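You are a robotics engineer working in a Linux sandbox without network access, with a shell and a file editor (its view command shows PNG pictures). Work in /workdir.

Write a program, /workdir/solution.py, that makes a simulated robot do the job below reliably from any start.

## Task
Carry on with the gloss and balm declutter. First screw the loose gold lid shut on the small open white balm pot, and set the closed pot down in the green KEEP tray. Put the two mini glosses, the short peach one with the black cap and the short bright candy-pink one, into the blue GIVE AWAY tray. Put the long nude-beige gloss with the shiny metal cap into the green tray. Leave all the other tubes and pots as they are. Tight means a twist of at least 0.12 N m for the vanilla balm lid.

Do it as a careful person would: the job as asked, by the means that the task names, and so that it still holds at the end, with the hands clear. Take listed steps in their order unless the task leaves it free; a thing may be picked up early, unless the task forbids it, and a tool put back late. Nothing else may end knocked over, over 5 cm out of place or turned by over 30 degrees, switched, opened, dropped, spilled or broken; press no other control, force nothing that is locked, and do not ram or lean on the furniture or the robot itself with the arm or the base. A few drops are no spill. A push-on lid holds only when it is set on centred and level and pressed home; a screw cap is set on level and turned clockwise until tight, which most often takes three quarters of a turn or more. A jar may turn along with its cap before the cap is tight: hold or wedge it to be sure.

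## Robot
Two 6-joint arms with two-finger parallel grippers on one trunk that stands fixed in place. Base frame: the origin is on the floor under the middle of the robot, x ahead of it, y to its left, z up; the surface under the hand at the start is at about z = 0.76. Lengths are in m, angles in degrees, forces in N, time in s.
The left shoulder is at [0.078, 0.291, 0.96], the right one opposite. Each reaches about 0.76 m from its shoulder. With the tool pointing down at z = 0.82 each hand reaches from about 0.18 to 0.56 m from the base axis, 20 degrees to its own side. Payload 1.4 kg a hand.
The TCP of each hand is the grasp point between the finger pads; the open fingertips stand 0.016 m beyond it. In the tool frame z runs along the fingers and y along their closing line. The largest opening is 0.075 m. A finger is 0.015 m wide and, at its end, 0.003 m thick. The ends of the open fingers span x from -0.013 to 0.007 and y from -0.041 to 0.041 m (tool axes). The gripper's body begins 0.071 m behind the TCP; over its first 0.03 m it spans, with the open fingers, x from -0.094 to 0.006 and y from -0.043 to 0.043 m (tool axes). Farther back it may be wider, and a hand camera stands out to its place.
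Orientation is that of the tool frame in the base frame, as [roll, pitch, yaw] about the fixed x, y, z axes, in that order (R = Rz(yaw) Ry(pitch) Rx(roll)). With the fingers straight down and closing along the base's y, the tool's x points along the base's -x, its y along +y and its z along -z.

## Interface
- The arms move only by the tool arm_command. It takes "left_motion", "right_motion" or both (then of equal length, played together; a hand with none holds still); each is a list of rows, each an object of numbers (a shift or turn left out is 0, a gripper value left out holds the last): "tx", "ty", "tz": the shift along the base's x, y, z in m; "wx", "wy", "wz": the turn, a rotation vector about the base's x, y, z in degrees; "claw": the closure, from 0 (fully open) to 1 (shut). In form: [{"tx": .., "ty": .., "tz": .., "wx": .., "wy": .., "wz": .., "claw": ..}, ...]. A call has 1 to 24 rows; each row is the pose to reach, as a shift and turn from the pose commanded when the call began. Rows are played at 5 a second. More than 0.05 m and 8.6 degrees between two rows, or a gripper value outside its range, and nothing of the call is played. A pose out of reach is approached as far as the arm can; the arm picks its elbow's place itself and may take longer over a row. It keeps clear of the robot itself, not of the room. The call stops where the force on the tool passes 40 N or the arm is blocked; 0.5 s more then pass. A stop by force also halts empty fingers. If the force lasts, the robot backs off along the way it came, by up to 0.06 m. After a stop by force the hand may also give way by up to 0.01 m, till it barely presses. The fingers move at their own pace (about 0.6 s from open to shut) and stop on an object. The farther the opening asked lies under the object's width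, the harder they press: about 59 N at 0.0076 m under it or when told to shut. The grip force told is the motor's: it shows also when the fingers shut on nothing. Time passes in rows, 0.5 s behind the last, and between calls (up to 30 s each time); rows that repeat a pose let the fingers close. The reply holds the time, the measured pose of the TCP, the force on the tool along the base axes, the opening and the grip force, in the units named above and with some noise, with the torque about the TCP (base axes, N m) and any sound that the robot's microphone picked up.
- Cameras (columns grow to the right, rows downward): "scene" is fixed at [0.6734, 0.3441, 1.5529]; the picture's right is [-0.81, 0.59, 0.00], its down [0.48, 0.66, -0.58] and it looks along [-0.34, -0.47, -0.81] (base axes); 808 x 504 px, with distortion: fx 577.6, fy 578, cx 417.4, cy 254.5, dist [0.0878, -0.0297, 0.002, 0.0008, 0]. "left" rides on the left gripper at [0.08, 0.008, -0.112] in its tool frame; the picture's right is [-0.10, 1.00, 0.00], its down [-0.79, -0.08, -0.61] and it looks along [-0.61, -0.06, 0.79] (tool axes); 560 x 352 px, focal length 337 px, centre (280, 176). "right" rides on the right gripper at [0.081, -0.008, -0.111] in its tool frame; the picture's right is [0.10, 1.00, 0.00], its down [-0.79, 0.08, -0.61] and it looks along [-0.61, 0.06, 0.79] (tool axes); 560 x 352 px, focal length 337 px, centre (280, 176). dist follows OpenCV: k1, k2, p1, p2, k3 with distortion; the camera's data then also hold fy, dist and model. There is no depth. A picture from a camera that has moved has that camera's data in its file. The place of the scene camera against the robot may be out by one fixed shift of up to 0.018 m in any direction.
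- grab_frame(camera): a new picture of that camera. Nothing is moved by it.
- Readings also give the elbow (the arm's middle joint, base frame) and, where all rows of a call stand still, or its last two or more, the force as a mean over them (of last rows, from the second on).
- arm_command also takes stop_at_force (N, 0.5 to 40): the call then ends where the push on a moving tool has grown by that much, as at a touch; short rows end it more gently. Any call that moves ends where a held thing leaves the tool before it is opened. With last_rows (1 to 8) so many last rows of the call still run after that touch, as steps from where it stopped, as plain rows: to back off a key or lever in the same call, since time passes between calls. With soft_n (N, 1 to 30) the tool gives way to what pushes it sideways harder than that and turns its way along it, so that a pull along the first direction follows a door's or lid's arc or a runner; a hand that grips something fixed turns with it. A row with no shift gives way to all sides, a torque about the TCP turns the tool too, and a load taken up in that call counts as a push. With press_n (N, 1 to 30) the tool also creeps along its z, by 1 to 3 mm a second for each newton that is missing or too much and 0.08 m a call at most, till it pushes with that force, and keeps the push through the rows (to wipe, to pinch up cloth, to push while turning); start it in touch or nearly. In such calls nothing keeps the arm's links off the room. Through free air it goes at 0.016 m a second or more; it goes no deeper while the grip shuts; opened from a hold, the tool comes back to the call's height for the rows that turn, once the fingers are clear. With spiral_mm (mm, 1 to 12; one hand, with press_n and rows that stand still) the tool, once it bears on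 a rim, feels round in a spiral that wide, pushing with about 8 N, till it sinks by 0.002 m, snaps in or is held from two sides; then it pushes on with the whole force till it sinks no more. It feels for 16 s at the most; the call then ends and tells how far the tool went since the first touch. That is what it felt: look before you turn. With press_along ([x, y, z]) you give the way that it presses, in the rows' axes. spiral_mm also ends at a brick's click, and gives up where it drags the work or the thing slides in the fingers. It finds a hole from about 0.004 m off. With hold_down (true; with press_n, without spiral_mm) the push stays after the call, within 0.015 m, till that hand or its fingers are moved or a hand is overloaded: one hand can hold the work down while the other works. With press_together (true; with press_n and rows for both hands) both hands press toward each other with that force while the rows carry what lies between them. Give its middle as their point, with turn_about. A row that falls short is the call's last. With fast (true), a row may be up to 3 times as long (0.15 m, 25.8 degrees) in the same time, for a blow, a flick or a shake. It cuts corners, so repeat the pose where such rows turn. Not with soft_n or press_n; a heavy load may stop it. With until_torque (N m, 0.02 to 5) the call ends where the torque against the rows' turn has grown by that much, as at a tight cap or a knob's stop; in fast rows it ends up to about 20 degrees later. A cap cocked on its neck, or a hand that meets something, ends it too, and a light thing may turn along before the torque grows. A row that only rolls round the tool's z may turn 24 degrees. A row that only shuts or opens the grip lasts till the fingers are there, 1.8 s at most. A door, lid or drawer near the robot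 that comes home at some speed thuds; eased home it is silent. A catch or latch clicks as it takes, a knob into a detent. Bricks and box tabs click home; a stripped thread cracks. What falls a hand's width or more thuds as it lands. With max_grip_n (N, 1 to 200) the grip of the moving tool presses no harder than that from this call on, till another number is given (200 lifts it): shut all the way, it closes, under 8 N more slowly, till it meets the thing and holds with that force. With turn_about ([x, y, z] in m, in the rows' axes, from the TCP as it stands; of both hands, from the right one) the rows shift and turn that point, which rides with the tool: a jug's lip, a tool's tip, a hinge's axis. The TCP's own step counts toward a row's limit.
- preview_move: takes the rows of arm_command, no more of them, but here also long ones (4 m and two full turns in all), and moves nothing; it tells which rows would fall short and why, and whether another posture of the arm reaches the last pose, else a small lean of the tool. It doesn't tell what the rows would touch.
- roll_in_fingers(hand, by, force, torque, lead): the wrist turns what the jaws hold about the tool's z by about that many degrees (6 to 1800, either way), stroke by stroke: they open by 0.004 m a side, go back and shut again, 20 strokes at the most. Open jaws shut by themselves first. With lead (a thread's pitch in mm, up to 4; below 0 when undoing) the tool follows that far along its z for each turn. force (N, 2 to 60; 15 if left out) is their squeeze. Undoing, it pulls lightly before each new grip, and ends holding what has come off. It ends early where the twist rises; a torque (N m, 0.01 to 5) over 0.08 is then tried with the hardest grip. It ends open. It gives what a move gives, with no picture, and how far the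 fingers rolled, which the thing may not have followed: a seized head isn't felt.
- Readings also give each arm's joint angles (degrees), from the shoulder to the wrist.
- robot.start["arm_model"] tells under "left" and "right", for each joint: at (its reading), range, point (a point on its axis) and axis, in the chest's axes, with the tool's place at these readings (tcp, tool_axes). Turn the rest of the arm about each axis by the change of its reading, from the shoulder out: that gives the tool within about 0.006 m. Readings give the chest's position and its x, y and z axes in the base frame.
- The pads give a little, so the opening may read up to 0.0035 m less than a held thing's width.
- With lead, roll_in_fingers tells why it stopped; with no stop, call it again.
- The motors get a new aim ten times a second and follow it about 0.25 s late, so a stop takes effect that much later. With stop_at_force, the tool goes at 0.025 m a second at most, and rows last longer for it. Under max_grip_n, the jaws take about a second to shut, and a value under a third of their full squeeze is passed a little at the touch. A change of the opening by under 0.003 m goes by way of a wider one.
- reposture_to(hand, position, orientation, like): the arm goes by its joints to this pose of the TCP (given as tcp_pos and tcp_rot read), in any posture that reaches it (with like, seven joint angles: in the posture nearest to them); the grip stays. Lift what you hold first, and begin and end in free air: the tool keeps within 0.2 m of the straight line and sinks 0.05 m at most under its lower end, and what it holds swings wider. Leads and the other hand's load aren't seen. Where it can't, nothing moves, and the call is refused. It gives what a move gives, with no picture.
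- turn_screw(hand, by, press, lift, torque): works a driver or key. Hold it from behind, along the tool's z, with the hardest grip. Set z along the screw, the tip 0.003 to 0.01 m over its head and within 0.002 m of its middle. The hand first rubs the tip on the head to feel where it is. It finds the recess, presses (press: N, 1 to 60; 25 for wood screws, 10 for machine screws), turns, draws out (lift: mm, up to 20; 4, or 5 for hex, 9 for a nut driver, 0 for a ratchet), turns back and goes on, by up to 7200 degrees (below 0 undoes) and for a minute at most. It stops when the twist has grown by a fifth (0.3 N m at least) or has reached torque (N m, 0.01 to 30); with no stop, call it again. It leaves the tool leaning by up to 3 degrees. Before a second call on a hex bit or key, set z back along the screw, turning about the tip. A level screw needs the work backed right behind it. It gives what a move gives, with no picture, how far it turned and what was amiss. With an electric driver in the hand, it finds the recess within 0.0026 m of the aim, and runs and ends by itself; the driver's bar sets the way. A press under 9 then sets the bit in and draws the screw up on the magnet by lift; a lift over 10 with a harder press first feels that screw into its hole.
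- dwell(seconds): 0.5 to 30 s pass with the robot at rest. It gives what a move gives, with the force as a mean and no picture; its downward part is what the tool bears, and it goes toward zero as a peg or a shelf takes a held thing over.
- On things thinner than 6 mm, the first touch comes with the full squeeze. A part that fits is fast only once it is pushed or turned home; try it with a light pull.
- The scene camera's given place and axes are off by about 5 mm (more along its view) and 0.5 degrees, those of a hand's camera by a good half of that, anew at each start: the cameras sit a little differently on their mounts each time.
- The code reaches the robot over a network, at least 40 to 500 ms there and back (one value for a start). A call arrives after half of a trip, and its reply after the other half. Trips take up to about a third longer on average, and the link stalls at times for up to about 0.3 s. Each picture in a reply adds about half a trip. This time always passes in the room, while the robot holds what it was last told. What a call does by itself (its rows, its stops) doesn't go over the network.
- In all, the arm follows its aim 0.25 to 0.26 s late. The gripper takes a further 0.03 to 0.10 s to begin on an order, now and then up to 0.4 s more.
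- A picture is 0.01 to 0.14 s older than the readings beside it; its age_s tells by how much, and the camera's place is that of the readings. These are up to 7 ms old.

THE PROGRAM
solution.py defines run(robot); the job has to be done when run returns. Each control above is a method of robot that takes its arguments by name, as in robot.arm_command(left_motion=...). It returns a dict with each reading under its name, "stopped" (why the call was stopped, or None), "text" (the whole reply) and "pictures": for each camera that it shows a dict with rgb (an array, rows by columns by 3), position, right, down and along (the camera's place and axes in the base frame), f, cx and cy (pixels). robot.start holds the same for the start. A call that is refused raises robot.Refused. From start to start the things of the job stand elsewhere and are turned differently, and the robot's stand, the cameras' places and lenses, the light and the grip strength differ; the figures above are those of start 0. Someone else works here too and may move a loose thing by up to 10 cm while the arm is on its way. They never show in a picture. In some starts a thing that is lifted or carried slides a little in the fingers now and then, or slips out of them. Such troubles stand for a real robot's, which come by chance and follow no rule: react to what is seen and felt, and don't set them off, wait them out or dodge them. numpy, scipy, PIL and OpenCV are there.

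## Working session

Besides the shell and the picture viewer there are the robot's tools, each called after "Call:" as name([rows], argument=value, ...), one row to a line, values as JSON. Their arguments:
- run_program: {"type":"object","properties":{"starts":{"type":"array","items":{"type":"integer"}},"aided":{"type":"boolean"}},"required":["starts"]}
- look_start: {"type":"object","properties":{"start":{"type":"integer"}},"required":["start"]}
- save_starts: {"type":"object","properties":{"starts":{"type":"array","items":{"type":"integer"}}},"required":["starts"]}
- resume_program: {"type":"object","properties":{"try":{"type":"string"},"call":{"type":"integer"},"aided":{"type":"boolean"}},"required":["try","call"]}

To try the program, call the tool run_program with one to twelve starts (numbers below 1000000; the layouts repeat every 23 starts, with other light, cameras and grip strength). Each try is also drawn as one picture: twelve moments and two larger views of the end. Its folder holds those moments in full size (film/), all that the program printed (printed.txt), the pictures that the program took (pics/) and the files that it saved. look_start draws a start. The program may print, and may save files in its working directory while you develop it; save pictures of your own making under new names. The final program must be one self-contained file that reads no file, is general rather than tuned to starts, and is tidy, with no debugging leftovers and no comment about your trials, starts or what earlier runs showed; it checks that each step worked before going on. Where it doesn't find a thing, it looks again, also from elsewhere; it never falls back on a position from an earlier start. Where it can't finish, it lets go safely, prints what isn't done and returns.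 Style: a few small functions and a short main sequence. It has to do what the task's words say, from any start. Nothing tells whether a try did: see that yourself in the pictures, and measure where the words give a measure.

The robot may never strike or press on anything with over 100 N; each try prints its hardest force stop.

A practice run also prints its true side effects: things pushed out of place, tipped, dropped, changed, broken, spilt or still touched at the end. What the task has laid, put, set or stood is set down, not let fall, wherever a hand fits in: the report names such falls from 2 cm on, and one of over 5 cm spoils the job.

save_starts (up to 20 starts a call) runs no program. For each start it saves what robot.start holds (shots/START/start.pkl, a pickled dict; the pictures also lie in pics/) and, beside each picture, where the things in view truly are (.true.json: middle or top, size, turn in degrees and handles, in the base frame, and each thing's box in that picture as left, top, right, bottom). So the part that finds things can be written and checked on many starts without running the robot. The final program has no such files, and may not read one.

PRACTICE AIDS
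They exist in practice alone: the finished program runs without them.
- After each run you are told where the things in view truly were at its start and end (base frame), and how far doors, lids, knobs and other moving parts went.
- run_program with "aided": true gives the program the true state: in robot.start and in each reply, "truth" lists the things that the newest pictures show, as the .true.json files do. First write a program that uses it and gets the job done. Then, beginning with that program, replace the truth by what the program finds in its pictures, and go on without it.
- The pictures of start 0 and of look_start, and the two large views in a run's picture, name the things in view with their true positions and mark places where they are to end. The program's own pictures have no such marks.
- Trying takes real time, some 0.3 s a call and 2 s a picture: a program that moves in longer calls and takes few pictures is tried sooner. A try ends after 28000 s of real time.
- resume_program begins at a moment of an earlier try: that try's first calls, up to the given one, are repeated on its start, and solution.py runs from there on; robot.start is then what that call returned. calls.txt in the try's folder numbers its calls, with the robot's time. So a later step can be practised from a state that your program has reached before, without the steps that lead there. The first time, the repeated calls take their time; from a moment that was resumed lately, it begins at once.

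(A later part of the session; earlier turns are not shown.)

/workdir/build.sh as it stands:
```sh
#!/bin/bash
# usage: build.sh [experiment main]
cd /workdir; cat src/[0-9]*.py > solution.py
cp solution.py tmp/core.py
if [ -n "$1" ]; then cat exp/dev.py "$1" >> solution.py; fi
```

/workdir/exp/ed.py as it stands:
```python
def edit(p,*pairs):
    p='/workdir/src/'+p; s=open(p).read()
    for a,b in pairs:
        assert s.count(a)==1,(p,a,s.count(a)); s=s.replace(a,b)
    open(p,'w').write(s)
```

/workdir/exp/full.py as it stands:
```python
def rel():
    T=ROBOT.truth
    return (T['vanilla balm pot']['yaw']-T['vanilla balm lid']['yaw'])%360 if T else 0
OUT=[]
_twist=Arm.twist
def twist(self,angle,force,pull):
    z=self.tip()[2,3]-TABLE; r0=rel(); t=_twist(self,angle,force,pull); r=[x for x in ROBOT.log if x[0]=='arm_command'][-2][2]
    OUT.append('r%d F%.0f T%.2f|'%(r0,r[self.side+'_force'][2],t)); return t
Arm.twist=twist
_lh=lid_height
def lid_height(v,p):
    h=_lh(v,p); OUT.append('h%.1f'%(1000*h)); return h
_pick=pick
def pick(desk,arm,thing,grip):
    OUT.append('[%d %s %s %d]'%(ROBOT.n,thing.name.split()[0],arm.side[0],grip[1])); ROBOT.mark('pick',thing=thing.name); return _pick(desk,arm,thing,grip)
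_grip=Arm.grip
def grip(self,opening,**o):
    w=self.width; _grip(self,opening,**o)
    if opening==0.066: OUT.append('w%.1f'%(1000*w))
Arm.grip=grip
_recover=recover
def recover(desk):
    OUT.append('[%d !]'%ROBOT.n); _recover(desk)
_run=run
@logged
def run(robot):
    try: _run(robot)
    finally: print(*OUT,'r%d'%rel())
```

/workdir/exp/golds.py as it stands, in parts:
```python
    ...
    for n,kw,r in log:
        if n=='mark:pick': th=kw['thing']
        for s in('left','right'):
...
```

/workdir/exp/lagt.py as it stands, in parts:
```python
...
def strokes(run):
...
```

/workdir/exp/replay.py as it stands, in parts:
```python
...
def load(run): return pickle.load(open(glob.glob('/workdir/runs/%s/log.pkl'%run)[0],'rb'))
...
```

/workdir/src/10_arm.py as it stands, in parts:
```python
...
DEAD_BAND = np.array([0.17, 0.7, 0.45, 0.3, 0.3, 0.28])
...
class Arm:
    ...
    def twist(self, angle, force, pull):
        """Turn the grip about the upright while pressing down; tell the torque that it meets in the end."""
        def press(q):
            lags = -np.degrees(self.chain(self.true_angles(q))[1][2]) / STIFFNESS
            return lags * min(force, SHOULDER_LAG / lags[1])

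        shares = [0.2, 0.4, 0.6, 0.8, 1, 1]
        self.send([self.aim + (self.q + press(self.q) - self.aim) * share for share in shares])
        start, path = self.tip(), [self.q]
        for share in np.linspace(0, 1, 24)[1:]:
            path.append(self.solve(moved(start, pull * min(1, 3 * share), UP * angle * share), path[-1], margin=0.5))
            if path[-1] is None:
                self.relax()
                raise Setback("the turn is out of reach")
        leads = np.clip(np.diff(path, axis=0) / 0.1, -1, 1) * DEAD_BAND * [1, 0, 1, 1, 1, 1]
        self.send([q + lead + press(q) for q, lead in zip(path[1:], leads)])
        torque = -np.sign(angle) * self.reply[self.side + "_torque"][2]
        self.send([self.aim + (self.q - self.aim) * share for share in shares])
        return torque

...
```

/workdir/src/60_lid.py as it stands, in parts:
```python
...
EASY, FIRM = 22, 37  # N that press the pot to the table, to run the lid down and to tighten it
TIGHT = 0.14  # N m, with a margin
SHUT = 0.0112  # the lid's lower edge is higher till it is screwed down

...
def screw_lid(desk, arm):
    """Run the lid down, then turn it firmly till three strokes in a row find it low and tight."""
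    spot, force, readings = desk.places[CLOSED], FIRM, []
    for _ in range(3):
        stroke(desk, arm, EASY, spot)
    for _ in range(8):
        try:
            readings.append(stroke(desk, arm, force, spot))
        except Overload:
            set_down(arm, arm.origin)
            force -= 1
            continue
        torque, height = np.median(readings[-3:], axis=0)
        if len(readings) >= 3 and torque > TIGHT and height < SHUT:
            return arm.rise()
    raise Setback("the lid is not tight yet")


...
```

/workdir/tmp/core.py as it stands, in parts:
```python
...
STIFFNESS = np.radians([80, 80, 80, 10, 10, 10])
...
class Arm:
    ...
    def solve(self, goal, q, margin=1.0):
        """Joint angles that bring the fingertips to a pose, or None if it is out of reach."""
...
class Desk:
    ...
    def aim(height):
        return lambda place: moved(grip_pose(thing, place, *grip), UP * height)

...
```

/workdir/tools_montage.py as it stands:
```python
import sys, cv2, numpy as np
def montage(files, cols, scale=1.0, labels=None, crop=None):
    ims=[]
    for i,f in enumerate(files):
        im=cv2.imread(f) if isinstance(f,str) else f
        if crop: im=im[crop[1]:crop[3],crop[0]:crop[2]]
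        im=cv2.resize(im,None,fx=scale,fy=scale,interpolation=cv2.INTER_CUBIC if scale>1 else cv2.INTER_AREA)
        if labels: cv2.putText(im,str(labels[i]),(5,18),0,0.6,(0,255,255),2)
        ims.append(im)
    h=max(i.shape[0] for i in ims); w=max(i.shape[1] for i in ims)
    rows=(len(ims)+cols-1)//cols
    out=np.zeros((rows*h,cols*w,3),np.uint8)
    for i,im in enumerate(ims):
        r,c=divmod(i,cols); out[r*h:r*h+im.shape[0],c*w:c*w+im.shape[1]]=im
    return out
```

View /workdir/tmp/m.png

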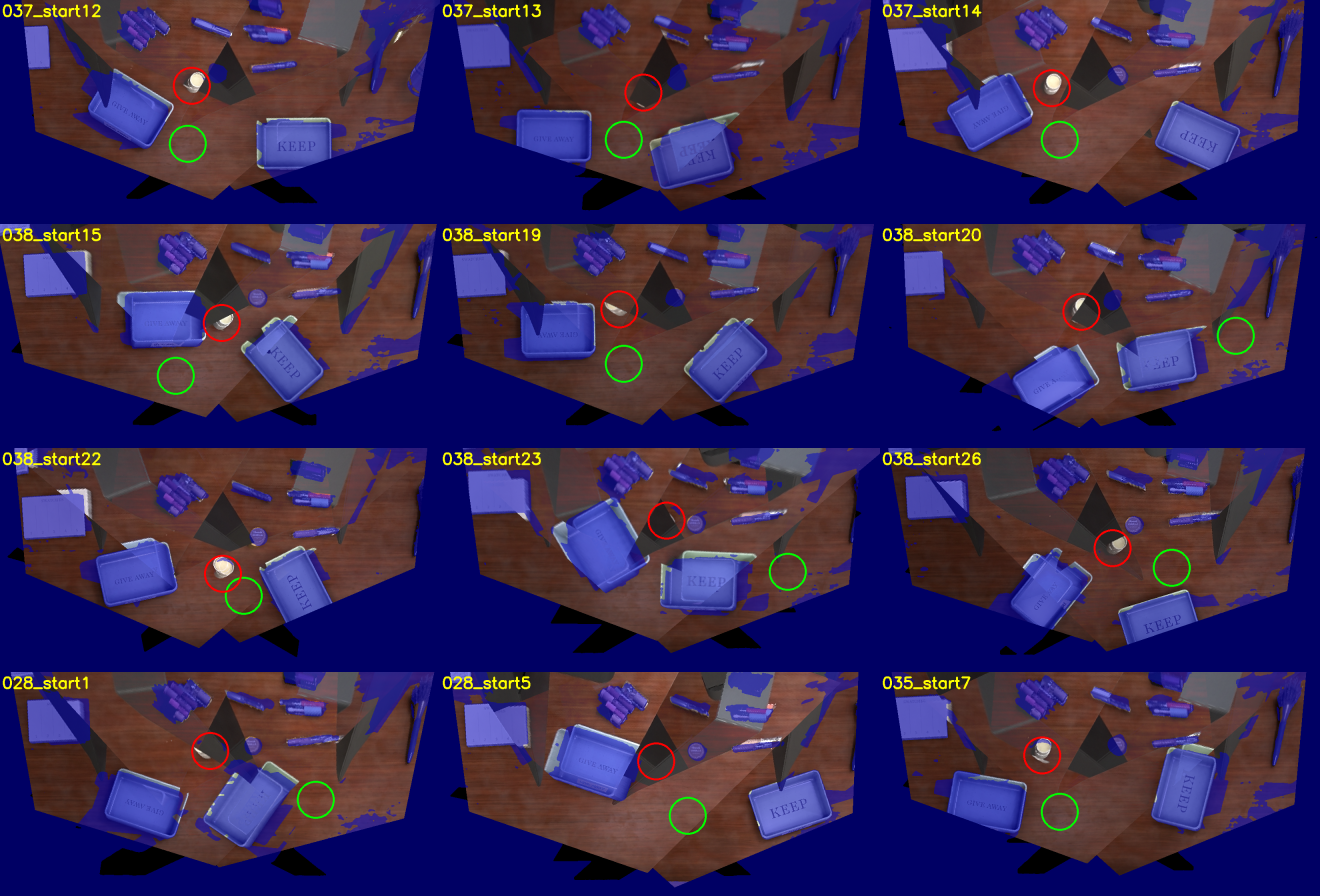

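Call:
run_program(starts=[15,19,27,29,31,33], aided=true)

```text
start 15: the program ran to its end; ended at 868 s after 479 calls; force stops 0; side effects: none; picture: runs/039_start15/film.png
truly, at the start (base frame, m): vanilla balm pot middle [0.462, -0.005, 0.768], turned 102.0 degrees; keep tray top [0.361, -0.159, 0.764], turned -139.0 degrees; peach mini lip gloss middle [0.59, 0.113, 0.767], turned -39.0 degrees; give away tray middle [0.457, 0.135, 0.774], turned -89.0 degrees; pink mini lip gloss middle [0.601, 0.103, 0.766], turned -39.0 degrees; nude lip gloss middle [0.529, -0.215, 0.767], turned -174.0 degrees; keep tray middle [0.361, -0.159, 0.774], turned -139.0 degrees; vanilla balm lid middle [0.52, -0.09, 0.764], turned -90.0 degrees; nude lip gloss wand middle [0.531, -0.234, 0.767], turned -174.0 degrees; peach mini lip gloss wand middle [0.6, 0.125, 0.767], turned -39.0 degrees; dusty rose lip gloss middle [0.619, 0.103, 0.767], turned -40.0 degrees; pink mini lip gloss wand middle [0.609, 0.113, 0.766], turned -39.0 degrees; clear lip gloss middle [0.604, -0.202, 0.767], turned 176.0 degrees; plum lip gloss middle [0.627, 0.089, 0.767], turned -40.0 degrees; clear lip gloss wand middle [0.603, -0.221, 0.767], turned 176.0 degrees; pearl lip oil middle [0.636, 0.058, 0.769], turned -40.0 degrees
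truly, at the end (base frame, m): vanilla balm pot middle [0.373, -0.123, 0.772], turned -178.0 degrees; keep tray top [0.358, -0.157, 0.764], turned -137.0 degrees; peach mini lip gloss middle [0.437, 0.133, 0.771], turned 1.0 degrees; give away tray middle [0.457, 0.135, 0.774], turned -89.0 degrees; pink mini lip gloss middle [0.475, 0.116, 0.77], turned 4.0 degrees; nude lip gloss middle [0.375, -0.168, 0.771], turned 133.0 degrees; keep tray middle [0.358, -0.157, 0.774], turned -137.0 degrees; nude lip gloss wand middle [0.361, -0.181, 0.771], turned 133.0 degrees; vanilla balm lid middle [0.373, -0.123, 0.779], turned -26.0 degrees; peach mini lip gloss wand middle [0.437, 0.149, 0.771], turned 1.0 degrees; glass of water middle [0.5, -0.6, 0.806], turned -90.0 degrees; swatch tile middle [0.58, 0.405, 0.763], turned -87.0 degrees; pink mini lip gloss wand middle [0.475, 0.128, 0.77], turned 4.0 degrees; makeup brush middle [0.56, -0.49, 0.776], turned -10.0 degrees; clear lip gloss wand middle [0.603, -0.221, 0.767], turned 176.0 degrees; coral lip gloss middle [0.617, -0.232, 0.767], turned -4.0 degrees
Trying again: the open pot is not to be seen
[63 open r 12] [66 !] [130 open r 0] [160 lid r 0] w37.8 w37.7 h11.0 r208 F20 T0.07| h10.2 r315 F23 T0.09| h9.7 r63 F23 T0.11| h9.0 r170 F33 T0.21| h8.7 r208 F34 T0.15| h8.8 r208 F36 T0.23| [300 closed r 0] [347 peach l 28] [388 pink l 32] [430 nude r 0] r208

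start 19: the program ran to its end; ended at 814 s after 397 calls; force stops 0; side effects: none; picture: runs/039_start19/film.png
truly, at the start (base frame, m): vanilla balm pot middle [0.464, 0.043, 0.768], turned -170.0 degrees; keep tray top [0.357, -0.171, 0.764], turned -44.0 degrees; peach mini lip gloss middle [0.59, 0.163, 0.767], turned -39.0 degrees; give away tray middle [0.432, 0.25, 0.774], turned 91.0 degrees; pink mini lip gloss middle [0.601, 0.154, 0.766], turned -39.0 degrees; nude lip gloss middle [0.529, -0.165, 0.767], turned -174.0 degrees; keep tray middle [0.357, -0.171, 0.774], turned -44.0 degrees; nude lip gloss wand middle [0.531, -0.184, 0.767], turned -174.0 degrees; vanilla balm lid middle [0.52, -0.04, 0.764], turned -90.0 degrees; clear lip gloss wand middle [0.603, -0.171, 0.767], turned 176.0 degrees; clear lip gloss middle [0.604, -0.152, 0.767], turned 176.0 degrees; coral lip gloss middle [0.617, -0.182, 0.767], turned -4.0 degrees; coral lip gloss wand middle [0.619, -0.163, 0.767], turned -4.0 degrees; slim cherry lipstick middle [0.62, -0.046, 0.766], turned -22.0 degrees; slim cherry lipstick cap middle [0.638, -0.001, 0.766], turned -22.0 degrees; orchid shimmer lip gloss middle [0.675, -0.171, 0.771], turned -14.0 degrees
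truly, at the end (base frame, m): vanilla balm pot middle [0.276, -0.108, 0.772], turned -124.0 degrees; keep tray top [0.315, -0.121, 0.764], turned -44.0 degrees; peach mini lip gloss middle [0.415, 0.248, 0.771], turned -1.0 degrees; give away tray middle [0.432, 0.25, 0.774], turned 91.0 degrees; pink mini lip gloss middle [0.45, 0.23, 0.77], turned 3.0 degrees; nude lip gloss middle [0.314, -0.095, 0.771], turned -134.0 degrees; keep tray middle [0.315, -0.121, 0.774], turned -44.0 degrees; peach mini lip gloss wand middle [0.415, 0.264, 0.771], turned -1.0 degrees; pink mini lip gloss wand middle [0.449, 0.243, 0.77], turned 3.0 degrees; vanilla balm lid middle [0.276, -0.108, 0.779], turned -35.0 degrees; nude lip gloss wand middle [0.328, -0.109, 0.771], turned -134.0 degrees; swatch tile middle [0.58, 0.455, 0.763], turned -87.0 degrees; makeup brush middle [0.56, -0.44, 0.776], turned -10.0 degrees
[64 open r 20] [91 lid r 20] w37.4 w37.6 h11.6 r271 F22 T0.06| h10.7 r18 F20 T0.07| h9.8 r126 F20 T0.06| h9.0 r233 F35 T0.19| h8.8 r270 F36 T0.16| h9.1 r270 F33 T0.16| [233 closed l 0] [282 peach l 24] [314 pink l 28] [352 nude r 0] r271

start 27: the program ran to its end; ended at 1630 s after 878 calls; force stops 1, the hardest at 43 N; side effects: none; picture: runs/039_start27/film.png
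truly, at the start (base frame, m): vanilla balm pot middle [0.462, 0.095, 0.768], turned 161.0 degrees; keep tray top [0.293, -0.134, 0.764], turned -153.0 degrees; peach mini lip gloss middle [0.59, 0.213, 0.767], turned -39.0 degrees; give away tray middle [0.33, 0.171, 0.774], turned -4.0 degrees; pink mini lip gloss middle [0.601, 0.203, 0.766], turned -39.0 degrees; nude lip gloss middle [0.529, -0.115, 0.767], turned -174.0 degrees; keep tray middle [0.293, -0.134, 0.774], turned -153.0 degrees; nude lip gloss wand middle [0.531, -0.134, 0.767], turned -174.0 degrees; vanilla balm lid middle [0.52, 0.01, 0.764], turned -90.0 degrees; peach mini lip gloss wand middle [0.6, 0.225, 0.767], turned -39.0 degrees; dusty rose lip gloss middle [0.619, 0.203, 0.767], turned -40.0 degrees; pink mini lip gloss wand middle [0.609, 0.213, 0.766], turned -39.0 degrees; clear lip gloss wand middle [0.603, -0.121, 0.767], turned 176.0 degrees; clear lip gloss middle [0.604, -0.102, 0.767], turned 176.0 degrees; plum lip gloss middle [0.627, 0.189, 0.767], turned -40.0 degrees; coral lip gloss middle [0.617, -0.132, 0.767], turned -4.0 degrees
truly, at the end (base frame, m): vanilla balm pot middle [0.318, -0.103, 0.772], turned 28.0 degrees; keep tray top [0.295, -0.134, 0.764], turned -153.0 degrees; peach mini lip gloss middle [0.328, 0.195, 0.771], turned -95.0 degrees; give away tray middle [0.331, 0.171, 0.774], turned -4.0 degrees; pink mini lip gloss middle [0.332, 0.125, 0.77], turned 86.0 degrees; nude lip gloss middle [0.283, -0.161, 0.771], turned -63.0 degrees; keep tray middle [0.295, -0.134, 0.774], turned -153.0 degrees; peach mini lip gloss wand middle [0.344, 0.193, 0.771], turned -95.0 degrees; glass of water middle [0.5, -0.5, 0.806], turned -90.0 degrees;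 nude lip gloss wand middle [0.3, -0.153, 0.771], turned -63.0 degrees; vanilla balm lid middle [0.318, -0.103, 0.779], turned 142.0 degrees; pink mini lip gloss wand middle [0.344, 0.124, 0.77], turned 86.0 degrees; makeup brush middle [0.56, -0.39, 0.776], turned -10.0 degrees; swatch tile middle [0.58, 0.505, 0.763], turned -87.0 degrees
Trying again: the lid is not tight yet
Trying again: the lid is not tight yet
[65 open l 4] [91 lid l 24] w37.6 w37.6 h12.1 r245 F22 T0.04| h11.1 r353 F22 T0.00| h10.2 r101 F22 T0.03| h9.5 r208 F36 T0.17| h9.1 r245 F38 T0.11| h9.2 r245 F38 T0.11| h9.4 r245 F36 T0.14| h9.3 r246 F38 T0.09| h9.4 r246 F36 T0.17| h9.5 r245 F37 T0.13| h9.6 r245 F36 T0.10| [280 !] w37.6 w37.6 h9.4 r245 F23 T0.16| h9.4 r245 F22 T0.11| h9.3 r245 F21 T0.15| h9.5 r246 F37 T0.12| h9.3 r245 F37 T0.13| h9.5 r245 F37 T0.15| h9.3 r245 F39 T0.13| h9.4 r245 F38 T0.11| h9.6 h9.9 r245 F36 T0.14| h9.5 r245 F37 T0.16| [507 !] [572 closed l 0] w37.6 w37.6 h9.8 r245 F22 T0.18| h9.6 r245 F22 T0.11| h9.6 r246 F22 T0.11| h9.7 r246 F36 T0.16| h10.0 r245 F38 T0.10| h9.4 r245 F37 T0.16| [692 closed l 0] [734 peach l 28] [775 pink l 32] [828 nude r 0] r246

start 29: the program ran to its end; ended at 735 s after 378 calls; force stops 0; side effects: none; picture: runs/039_start29/film.png
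truly, at the start (base frame, m): vanilla balm pot middle [0.522, 0.19, 0.768], turned 137.0 degrees; keep tray top [0.386, -0.098, 0.764], turned -35.0 degrees; peach mini lip gloss middle [0.59, 0.213, 0.767], turned -39.0 degrees; give away tray middle [0.381, 0.347, 0.774], turned 1.0 degrees; pink mini lip gloss middle [0.601, 0.203, 0.766], turned -39.0 degrees; nude lip gloss middle [0.529, -0.115, 0.767], turned -174.0 degrees; keep tray middle [0.386, -0.098, 0.774], turned -35.0 degrees; vanilla balm lid middle [0.52, 0.01, 0.764], turned -90.0 degrees; peach mini lip gloss wand middle [0.6, 0.225, 0.767], turned -39.0 degrees; pink mini lip gloss wand middle [0.609, 0.213, 0.766], turned -39.0 degrees; dusty rose lip gloss middle [0.619, 0.203, 0.767], turned -40.0 degrees; plum lip gloss middle [0.627, 0.189, 0.767], turned -40.0 degrees; nude lip gloss wand middle [0.531, -0.134, 0.767], turned -174.0 degrees; pearl lip oil middle [0.636, 0.158, 0.769], turned -40.0 degrees; dusty rose lip gloss wand middle [0.63, 0.216, 0.767], turned -40.0 degrees; slim lilac lip gloss middle [0.641, 0.186, 0.765], turned -41.0 degrees
truly, at the end (base frame, m): vanilla balm pot middle [0.349, -0.091, 0.772], turned -101.0 degrees; keep tray top [0.386, -0.098, 0.764], turned -35.0 degrees; peach mini lip gloss middle [0.38, 0.328, 0.771], turned 66.0 degrees; give away tray middle [0.381, 0.347, 0.774], turned 1.0 degrees; pink mini lip gloss middle [0.4, 0.365, 0.77], turned 94.0 degrees; nude lip gloss middle [0.373, -0.069, 0.771], turned -124.0 degrees; keep tray middle [0.386, -0.098, 0.774], turned -35.0 degrees; peach mini lip gloss wand middle [0.365, 0.335, 0.771], turned 66.0 degrees; pink mini lip gloss wand middle [0.387, 0.364, 0.77], turned 94.0 degrees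; glass of water middle [0.5, -0.5, 0.806], turned -90.0 degrees; vanilla balm lid middle [0.349, -0.091, 0.779], turned 46.0 degrees; nude lip gloss wand middle [0.389, -0.08, 0.771], turned -124.0 degrees; makeup brush middle [0.56, -0.39, 0.776], turned -10.0 degrees; swatch tile middle [0.58, 0.505, 0.763], turned -87.0 degrees
[64 open l 8] [95 lid l 24] w37.7 w37.6 h11.9 r212 F21 T0.07| h11.0 r320 F21 T0.05| h10.5 r68 F22 T0.04| h9.7 r174 F36 T0.16| h9.4 r213 F36 T0.11| h9.4 r213 F36 T0.18| [225 closed l 0] [266 peach l 28] [297 pink l 32] [331 nude r 0] r213

start 31: the program ran to its end; ended at 686 s after 384 calls; force stops 0; side effects: none; picture: runs/039_start31/film.png
truly, at the start (base frame, m): vanilla balm pot middle [0.475, 0.1, 0.768], turned 133.0 degrees; keep tray top [0.382, -0.086, 0.764], turned 108.0 degrees; peach mini lip gloss middle [0.59, 0.213, 0.767], turned -39.0 degrees; give away tray middle [0.297, 0.181, 0.774], turned 18.0 degrees; pink mini lip gloss middle [0.601, 0.203, 0.766], turned -39.0 degrees; nude lip gloss middle [0.529, -0.115, 0.767], turned -174.0 degrees; keep tray middle [0.382, -0.086, 0.774], turned 108.0 degrees; vanilla balm lid middle [0.52, 0.01, 0.764], turned -90.0 degrees; nude lip gloss wand middle [0.531, -0.134, 0.767], turned -174.0 degrees; peach mini lip gloss wand middle [0.6, 0.225, 0.767], turned -39.0 degrees; dusty rose lip gloss middle [0.619, 0.203, 0.767], turned -40.0 degrees; pink mini lip gloss wand middle [0.609, 0.213, 0.766], turned -39.0 degrees; plum lip gloss middle [0.627, 0.189, 0.767], turned -40.0 degrees; pearl lip oil middle [0.636, 0.158, 0.769], turned -40.0 degrees; slim lilac lip gloss middle [0.641, 0.186, 0.765], turned -41.0 degrees; dusty rose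 lip gloss wand middle [0.63, 0.216, 0.767], turned -40.0 degrees
truly, at the end (base frame, m): vanilla balm pot middle [0.352, -0.059, 0.772], turned 178.0 degrees; keep tray top [0.382, -0.086, 0.764], turned 108.0 degrees; peach mini lip gloss middle [0.276, 0.158, 0.771], turned -72.0 degrees; give away tray middle [0.297, 0.181, 0.774], turned 18.0 degrees; pink mini lip gloss middle [0.293, 0.196, 0.77], turned -71.0 degrees; nude lip gloss middle [0.407, -0.099, 0.771], turned 18.0 degrees; keep tray middle [0.382, -0.086, 0.774], turned 108.0 degrees; pink mini lip gloss wand middle [0.304, 0.2, 0.77], turned -71.0 degrees; peach mini lip gloss wand middle [0.292, 0.163, 0.771], turned -72.0 degrees; glass of water middle [0.5, -0.5, 0.806], turned -90.0 degrees; makeup brush middle [0.56, -0.39, 0.776], turned -10.0 degrees; swatch tile middle [0.58, 0.505, 0.763], turned -87.0 degrees; vanilla balm lid middle [0.352, -0.059, 0.779], turned -44.0 degrees; nude lip gloss wand middle [0.402, -0.081, 0.771], turned 18.0 degrees
[65 open l 0] [94 lid l 20] w37.5 w37.4 h11.6 r221 F21 T0.06| h10.9 r329 F21 T0.06| h10.3 r77 F21 T0.04| h9.8 r185 F34 T0.24| h9.3 r221 F35 T0.20| h9.5 r221 F34 T0.19| [233 closed r 0] [269 peach l 20] [305 pink l 24] [342 nude r 0] r222

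start 33: the program ran to its end; ended at 872 s after 437 calls; force stops 0; side effects: none; picture: runs/039_start33/film.png
truly, at the start (base frame, m): vanilla balm pot middle [0.426, 0.042, 0.768], turned -75.0 degrees; keep tray top [0.338, -0.254, 0.764], turned 117.0 degrees; peach mini lip gloss middle [0.54, 0.163, 0.767], turned -39.0 degrees; give away tray middle [0.423, 0.234, 0.774], turned 79.0 degrees; pink mini lip gloss middle [0.551, 0.153, 0.766], turned -39.0 degrees; nude lip gloss middle [0.479, -0.165, 0.767], turned -174.0 degrees; keep tray middle [0.338, -0.254, 0.774], turned 117.0 degrees; vanilla balm lid middle [0.47, -0.04, 0.764], turned -90.0 degrees; nude lip gloss wand middle [0.481, -0.184, 0.767], turned -174.0 degrees; clear lip gloss middle [0.554, -0.152, 0.767], turned 176.0 degrees; clear lip gloss wand middle [0.553, -0.171, 0.767], turned 176.0 degrees; coral lip gloss wand middle [0.569, -0.164, 0.767], turned -4.0 degrees; coral lip gloss middle [0.567, -0.182, 0.767], turned -4.0 degrees; slim cherry lipstick middle [0.57, -0.046, 0.766], turned -22.0 degrees; peach mini lip gloss wand middle [0.55, 0.175, 0.767], turned -39.0 degrees; dusty rose lip gloss middle [0.569, 0.153, 0.767], turned -40.0 degrees
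truly, at the end (base frame, m): vanilla balm pot middle [0.302, -0.231, 0.772], turned 148.0 degrees; keep tray top [0.338, -0.254, 0.764], turned 117.0 degrees; peach mini lip gloss middle [0.4, 0.236, 0.771], turned -11.0 degrees; give away tray middle [0.423, 0.234, 0.774], turned 79.0 degrees; pink mini lip gloss middle [0.437, 0.21, 0.77], turned -10.0 degrees; nude lip gloss middle [0.361, -0.258, 0.771], turned 27.0 degrees; keep tray middle [0.338, -0.254, 0.774], turned 117.0 degrees; vanilla balm lid middle [0.302, -0.231, 0.779], turned 53.0 degrees; peach mini lip gloss wand middle [0.404, 0.252, 0.771], turned -11.0 degrees; nude lip gloss wand middle [0.353, -0.241, 0.771], turned 27.0 degrees; glass of water middle [0.45, -0.55, 0.806], turned -90.0 degrees; pink mini lip gloss wand middle [0.44, 0.222, 0.77], turned -10.0 degrees; swatch tile middle [0.53, 0.455, 0.763], turned -87.0 degrees; makeup brush middle [0.51, -0.44, 0.776], turned -10.0 degrees; clear lip gloss wand middle [0.553, -0.171, 0.767], turned 176.0 degrees; coral lip gloss middle [0.567, -0.182, 0.767], turned -4.0 degrees
[65 open r 24] [88 lid r 0] w37.4 w37.7 h11.6 r95 F21 T0.10| h10.6 r203 F22 T0.03| h9.8 r311 F21 T0.06| h9.0 r58 F36 T0.10| h8.9 r95 F37 T0.25| h8.9 r95 F37 T0.11| h9.1 r95 F37 T0.11| h8.8 r95 F36 T0.13| h9.1 r96 F37 T0.14| h8.9 r95 F37 T0.18| h9.0 r96 F38 T0.20| [277 closed r 0] [315 peach l 12] [348 pink l 16] [389 nude r 0] r95
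```

```bash
cd /workdir/exp; cat lagt.py; python - <<'EOF'
from replay import *
log=load('039_start27')
k=[i for i,(n,kw,r) in enumerate(log) if n=='arm_command' and len(list(kw.values())[0])==23 and r['left_force'][2]>30][0]
print(log[k][2]['text'])
print([ (n,r['text']) for n,kw,r in log if n=='dwell'][5][1])
EOF
```

```text
# torque from the joints' lag for each stroke
from replay import *
def strokes(run):
    log=load(run)
    class R: start=log[0][2]
    arms={s:Arm(R,s) for s in ('left','right')}
    out=[]
    for n,kw,r in log:
        if n=='mark:calib': arms[kw['side']].error=kw['error']
        if n=='reposture_to': a=arms[kw['hand']]; a.aim=a.q; a.read(r)
        if n=='dwell':
            for a in arms.values(): a.read(r)
        if n=='arm_command':
            for s,a in arms.items():
                if s+'_motion' in kw:
                    row=kw[s+'_motion'][-1]; g=moved(a.chain(a.aim)[0],[row[k] for k in('tx','ty','tz')],[row[k] for k in('wx','wy','wz')])
                    q=a.aim
                    for _ in range(30):
                        t,J=a.chain(q); m=gap(g@TIP,t@TIP); st=np.linalg.lstsq(J,m,rcond=None)[0]; q=q+st/max(1,abs(st).max()/20)
                        if abs(st).max()<1e-5: break
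                    a.aim=q; q0=a.q; a.read(r)
                    out.append(dict(side=s,n=len(kw[s+'_motion']),lag=a.aim-a.q,dq=a.q-q0,q=a.q,w=a.width,F=np.array(r[s+'_force']),T=np.array(r[s+'_torque']),J=a.chain(a.q)[1],text=r['text']))
    return out
if __name__=='__main__':
  for run in sys.argv[1:]:
    H=strokes(run); print(run)
    for i,h in enumerate(H):
        if h['n']==23 and h['w']<0.04 and H[i-1]['n']==6 and H[i-1]['F'][2]>4:
            back=[x for x in H[i+1:i+5] if x['dq'][5]*h['dq'][5]<0 and abs(x['dq'][5])>15]
            print('F',h['F'],'T',h['T'],'lag',h['lag'],'dq6 %.0f'%h['dq'][5],'| back',*(['lag6 %.2f Tz %.2f'%(back[0]['lag'][5],back[0]['T'][2])] if back else []))
time: 333.3
left_tcp_pos: [0.4056, 0.3126, 0.7815]
left_tcp_rot: [-177.1, 6.2, 129.6]
left_force: [5.8, -1.0, 36.5]
left_torque: [-0.01, -0.26, 0.17]
left_width: 0.0373
left_grip_force: 51.6
left_joint angles: [0.3, 33.7, 0.0, 107.7, 36.9, 83.4, -50.2]
left_elbow: [0.2279, 0.3011, 1.1795]
right_tcp_pos: [0.2485, -0.407, 0.9686]
right_tcp_rot: [-176.8, 1.3, 176.0]
right_force: [0.1, 0.7, 1.0]
right_torque: [0.03, 0.0, -0.03]
right_width: 0.0753
right_grip_force: 0.0
right_joint angles: [-23.7, -5.3, 0.0, 112.1, 70.9, 92.5, -19.7]
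right_elbow: [0.0548, -0.2963, 1.2218]
left joints allow a turn about the tool's z of: [60.0, -180.0]
chest position: [-0.0005, -0.0003, 0.96]
chest axes: [[1.0, 0.0, 0.0005], [0.0, 1.0, 0.0004], [-0.0005, -0.0004, 1.0]]
time: 28.4
left_tcp_pos: [0.5154, 0.0387, 0.8456]
left_tcp_rot: [179.9, 21.7, -174.5]
left_force: [-3.8, 3.8, -1.0]
left_mean force: [-4.65, 3.32, -0.17]
left_torque: [-0.01, 0.01, -0.04]
left_width: 0.0753
left_grip_force: 0.1
left_joint angles: [31.2, 54.6, 0.0, 55.0, 52.7, 102.8, 34.7]
left_elbow: [0.263, 0.1767, 1.1138]
right_tcp_pos: [0.2441, -0.4006, 0.9646]
right_tcp_rot: [180.0, 0.1, -180.0]
right_force: [-0.8, 1.7, 0.0]
right_mean force: [-1.48, 1.34, -0.6]
right_torque: [-0.07, 0.08, -0.01]
right_width: 0.0753
right_grip_force: 0.0
right_joint angles: [-23.9, -4.9, 0.0, 112.8, 72.1, 89.9, -23.9]
right_elbow: [0.0588, -0.2982, 1.2212]
chest position: [0.0, 0.0001, 0.96]
chest axes: [[1.0, 0.0, 0.0], [0.0, 1.0, 0.0], [0.0, 0.0, 1.0]]
```

```bash
cd /workdir/exp; cat > lagt2.py <<'EOF'
from lagt import *
for run in sys.argv[1:]:
    H=strokes(run); o=[]
    for i,h in enumerate(H):
        if h['n']==23 and h['w']<0.04 and H[i-1]['n']==6 and H[i-1]['F'][2]>4:
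            J=h['J'].copy(); J[:3]=np.degrees(J[:3]); W=np.linalg.solve(J.T,-STIFFNESS*h['lag'])
            o.append('F%.0f T%.2f L%.2f W%.2f'%(h['F'][2],h['T'][2],STIFFNESS[5]*h['lag'][5],W[5]))
    print(run,H[[i for i,h in enumerate(H) if h['n']==23 and h['F'][2]>15][0]]['side'][0],' | '.join(o[:11]))
EOF
python lagt2.py 037_start13 037_start14 038_start2{0,2,3,6} 039_start{15,19,27,29,31,33}
```

```text
037_start13 r F20 T0.13 L0.06 W0.12 | F21 T0.07 L0.10 W0.17 | F20 T0.08 L0.09 W0.09 | F37 T0.25 L0.34 W0.36 | F36 T0.27 L0.34 W0.37 | F36 T0.25 L0.28 W0.27
037_start14 r F20 T0.15 L0.06 W0.14 | F21 T0.08 L0.08 W0.21 | F22 T0.13 L0.01 W0.07 | F36 T0.23 L0.30 W0.37 | F37 T0.28 L0.39 W0.50 | F38 T0.29 L0.33 W0.39
038_start20 r F21 T0.10 L0.10 W0.05 | F22 T0.05 L0.11 W0.10 | F21 T0.07 L0.09 W0.05 | F36 T0.22 L0.28 W0.18 | F37 T0.26 L0.38 W0.25 | F36 T0.20 L0.41 W0.32
038_start22 r F22 T-0.05 L0.10 W0.07 | F23 T0.06 L0.11 W0.18 | F21 T0.05 L0.10 W0.13 | F37 T0.22 L0.34 W0.41 | F38 T0.18 L0.34 W0.32 | F37 T0.21 L0.32 W0.36
038_start23 r F20 T0.17 L0.12 W0.13 | F22 T0.06 L0.12 W0.16 | F20 T0.09 L0.13 W0.15 | F36 T0.17 L0.36 W0.32 | F36 T0.24 L0.38 W0.36 | F36 T0.32 L0.39 W0.36
038_start26 r F22 T0.07 L0.18 W0.20 | F22 T0.07 L0.14 W0.17 | F22 T0.11 L0.12 W0.13 | F35 T0.23 L0.21 W0.21 | F35 T0.21 L0.34 W0.30 | F36 T0.17 L0.44 W0.35
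039_start15 l F20 T0.07 L-0.08 W0.09 | F23 T0.09 L-0.10 W0.10 | F23 T0.11 L-0.09 W0.09 | F33 T0.21 L-0.28 W0.27 | F34 T0.15 L-0.28 W0.28 | F36 T0.23 L-0.34 W0.34
039_start19 l F22 T0.06 L-0.09 W0.09 | F20 T0.07 L-0.13 W0.15 | F20 T0.06 L-0.12 W0.12 | F35 T0.19 L-0.26 W0.25 | F36 T0.16 L-0.32 W0.28 | F33 T0.16 L-0.31 W0.24
039_start27 l F22 T0.04 L-0.09 W0.09 | F22 T0.00 L-0.11 W0.12 | F22 T0.03 L-0.13 W0.14 | F36 T0.17 L-0.27 W0.29 | F38 T0.11 L-0.34 W0.34 | F38 T0.11 L-0.43 W0.37 | F36 T0.14 L-0.30 W0.29 | F38 T0.09 L-0.39 W0.38 | F36 T0.17 L-0.32 W0.32 | F37 T0.13 L-0.36 W0.38 | F36 T0.10 L-0.37 W0.36
039_start29 l F21 T0.07 L-0.08 W0.13 | F21 T0.05 L-0.09 W0.11 | F22 T0.04 L-0.08 W0.12 | F36 T0.16 L-0.29 W0.31 | F36 T0.11 L-0.31 W0.28 | F36 T0.18 L-0.31 W0.31
039_start31 l F21 T0.06 L-0.08 W0.11 | F21 T0.06 L-0.08 W0.10 | F21 T0.04 L-0.05 W0.06 | F34 T0.24 L-0.22 W0.21 | F35 T0.20 L-0.33 W0.29 | F34 T0.19 L-0.21 W0.20
039_start33 r F21 T0.10 L0.07 W0.09 | F22 T0.03 L0.10 W0.12 | F21 T0.06 L0.09 W0.12 | F36 T0.10 L0.33 W0.32 | F37 T0.25 L0.37 W0.35 | F37 T0.11 L0.38 W0.35 | F37 T0.11 L0.36 W0.37 | F36 T0.13 L0.35 W0.31 | F37 T0.14 L0.37 W0.34 | F37 T0.18 L0.28 W0.25 | F38 T0.20 L0.37 W0.34
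```

```bash
cd /workdir/exp; cat > lagt3.py <<'EOF'
from lagt import *
for run in sys.argv[1:]:
    H=strokes(run); X=[];Y=[];S=[]
    for i,h in enumerate(H):
        J=h['J'].copy(); J[:3]=np.degrees(J[:3]); 
        tcpz=np.zeros(3)
        tau=-J.T@np.r_[h['F'],h['T']]
        X.append(h['lag']); Y.append(tau); S.append((h['side']=='left',h['F'][2],h['n']))
    X,Y,S=map(np.array,(X,Y,S)); o=run
    for side in (0,1):
        m=(S[:,0]==side)&(np.abs(X[:,5])<4)
        if (S[m,1]>30).any():
            for j in (3,4,5):
                k=np.polyfit(np.radians(X[m,j]),Y[m,j],1); o+=' j%d K%.1f c%.2f sd%.2f'%(j,*k,np.std(Y[m,j]-np.polyval(k,np.radians(X[m,j]))))
            free=m&(np.abs(S[:,1])<8)&(S[:,2]>8); o+=' | free lag %.2f'%np.median(np.abs(X[free,5]))
            for lo,hi in((15,26),(28,45)):
                t=m&(S[:,2]==23)&(S[:,1]>lo)&(S[:,1]<hi); o+=' | lag %s'%np.abs(X[t,5]).round(1)
    print(o)
EOF
python lagt3.py 037_start1{2,3} 038_start2{0,2} 039_start{15,27,31,33}
```

```text
037_start12 j3 K12.2 c-0.14 sd0.96 j4 K9.2 c0.00 sd0.13 j5 K5.1 c-0.01 sd0.10 | free lag 0.26 | lag [0.5 0.5 0.3 1.5 1.5 1.3] | lag [2.  2.  2.1 2.2]
037_start13 j3 K6.1 c-0.07 sd0.85 j4 K8.1 c0.01 sd0.12 j5 K4.0 c0.00 sd0.10 | free lag 0.31 | lag [0.4 0.6 0.5] | lag [2.  2.  1.6]
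038_start20 j3 K-2.2 c-0.23 sd0.81 j4 K10.1 c-0.01 sd0.13 j5 K6.2 c-0.00 sd0.08 | free lag 0.26 | lag [0.6 0.6 0.5] | lag [1.6 2.2 2.3]
038_start22 j3 K6.5 c-0.15 sd0.80 j4 K9.9 c-0.01 sd0.13 j5 K3.8 c0.00 sd0.08 | free lag 0.30 | lag [0.6 0.6 0.6] | lag [1.9 2.  1.9]
039_start15 j3 K-0.2 c-0.14 sd1.01 j4 K10.8 c0.02 sd0.14 j5 K7.3 c-0.01 sd0.11 | free lag 0.35 | lag [0.5 0.6 0.5] | lag [1.6 1.6 2. ]
039_start27 j3 K7.6 c-0.13 sd0.72 j4 K10.5 c0.01 sd0.12 j5 K3.6 c-0.01 sd0.09 | free lag 0.28 | lag [0.5 0.6 0.7 1.2 1.5 1.3 1.2 1.3 1.4] | lag [1.5 2.  2.5 1.7 2.3 1.8 2.1 2.1 1.6 2.2 2.1 2.2 2.1 2.3 2.1 1.6 2.1 1.9]
039_start31 j3 K8.4 c-0.24 sd0.90 j4 K10.4 c0.01 sd0.13 j5 K6.4 c0.01 sd0.09 | free lag 0.20 | lag [0.5 0.5 0.3] | lag [1.3 1.9 1.2]
039_start33 j3 K6.0 c-0.13 sd0.83 j4 K10.6 c-0.00 sd0.13 j5 K4.1 c-0.00 sd0.10 | free lag 0.34 | lag [0.4 0.6 0.5] | lag [1.9 2.1 2.2 2.  2.  2.1 1.6 2.1]
```

```bash
cd /workdir/exp; python - <<'EOF'
from ed import edit
edit('10_arm.py',('''        torque = -np.sign(angle) * self.reply[self.side + "_torque"][2]
''','''        torque = STIFFNESS[5] * (abs(self.aim[5] - self.q[5]) - DEAD_BAND[5])
'''),('''tell the torque that it meets in the end."""''','''tell the torque that then holds the wrist back."""'''))
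edit('60_lid.py',('''TIGHT = 0.14  # N m, with a margin
''','''TIGHT = 0.22  # N m; well over the 0.12 asked for, as the wrist's lag is a rough gauge
'''),('''    """Run the lid down, then turn it firmly till three strokes in a row find it low and tight."""''',
'''    """Run the lid down, then turn it firmly till it stands low and has twice been felt to be tight."""'''),
('''        torque, height = np.median(readings[-3:], axis=0)
        if len(readings) >= 3 and torque > TIGHT and height < SHUT:
''','''        torques, heights = np.transpose(readings)
        if len(readings) >= 3 and np.sum(torques > TIGHT) >= 2 and np.median(heights[-3:]) < SHUT:
'''))
EOF
cd ..; ./build.sh exp/full.py; cd exp; python show.py 039_start15:58-66 039_start15:126-137; python trace.py 039_start15 58 66 pot | grep -E "PIC|note"
```

```text
7
60 PIC right [('pot', [0.462, -0.005, 0.768], 102.0, 0)]
63 PIC right [('pot', [0.462, -0.005, 0.768], 102.0, 0)]
     note open pot [464.4, -10.6, 0.0]
66 PIC right [('pot', [0.38, -0.014, 0.768], 92.0, 0)]
     note open pot None
```

View /workdir/tmp/m.png

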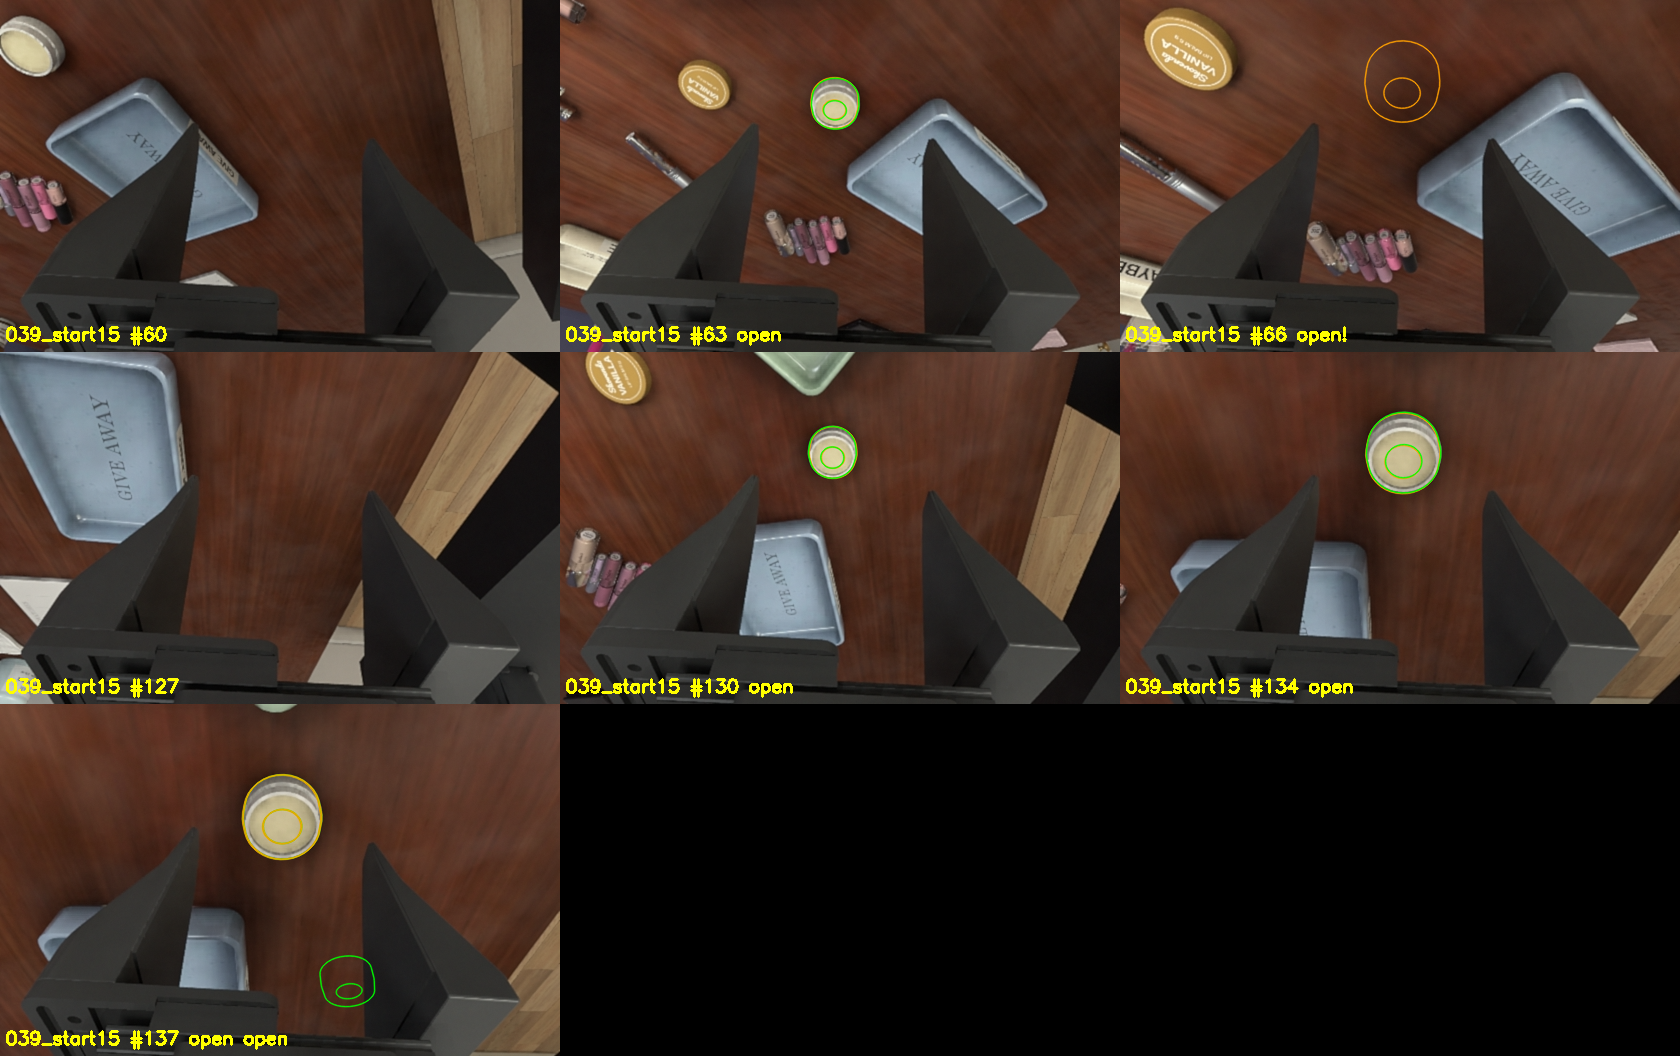

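```bash
cd /workdir/exp; cat > moved.py <<'EOF'
# when did things other than the carried ones move
from replay import *
SKIP=('vanilla','peach','pink mini','nude')
for run in sys.argv[1:]:
    log=load(run); last={}; c=0; o=[]; th=''
    for n,kw,r in log:
        if not n.startswith(('mark','start')): c+=1
        if n=='mark:pick': th=kw['thing'].split()[0]
        for t in r.get('truth',[]):
            if 'centre' in t and not t['name'].startswith(SKIP) and 'wand' not in t['name']:
                k=t['name']
                if k in last:
                    d=np.linalg.norm(np.subtract(t['centre'],last[k][1]['centre'])); dy=abs((t['yaw']-last[k][1]['yaw']+180)%360-180)
                    if d>0.0015 or dy>1.5: o.append('%s %d-%d(%s) %.0fmm %.0fdeg'%(k.replace(' lip gloss',''),last[k][0],c,th,d*1000,dy)); last[k]=(c,t)
                    else: last[k]=(c,last[k][1])
                else: last[k]=(c,t)
    print(run,'; '.join(o))
EOF
python moved.py 037_start1{2,3,4} 038_start{15,19,20,22,23,26} 039_start{15,19,27,29,31,33}
```

```text
037_start12 dusty rose 553-554(pink) 0mm 3deg
037_start13 dusty rose 308-309(pink) 3mm 1deg
037_start14 dusty rose 308-309(pink) 2mm 0deg
038_start15 dusty rose 205-206(pink) 3mm 1deg
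038_start19 dusty rose 206-207(pink) 2mm 0deg
038_start20 dusty rose 305-306(pink) 3mm 3deg; plum 305-306(pink) 1mm 3deg; slim lilac 306-307(pink) 1mm 2deg
038_start22 dusty rose 305-306(pink) 2mm 0deg
038_start23 dusty rose 304-305(pink) 2mm 0deg; dusty rose 311-312(pink) 3mm 2deg; dusty rose 315-316(pink) 2mm 1deg; plum 315-316(pink) 1mm 2deg
038_start26 dusty rose 384-385(pink) 3mm 1deg; dusty rose 388-389(pink) 2mm 2deg
039_start15 keep tray 335-336(closed) 4mm 2deg
039_start19 keep tray 49-50() 65mm 0deg
039_start27 keep tray 719-720(closed) 2mm 0deg; dusty rose 787-788(pink) 4mm 1deg; plum 787-788(pink) 2mm 1deg
039_start29 dusty rose 307-308(pink) 2mm 4deg; plum 307-308(pink) 1mm 3deg; slim lilac 307-308(pink) 1mm 2deg
039_start31 dusty rose 316-317(pink) 4mm 2deg; plum 316-317(pink) 1mm 2deg
039_start33 dusty rose 357-358(pink) 2mm 2deg; dusty rose 363-364(pink) 5mm 0deg
```

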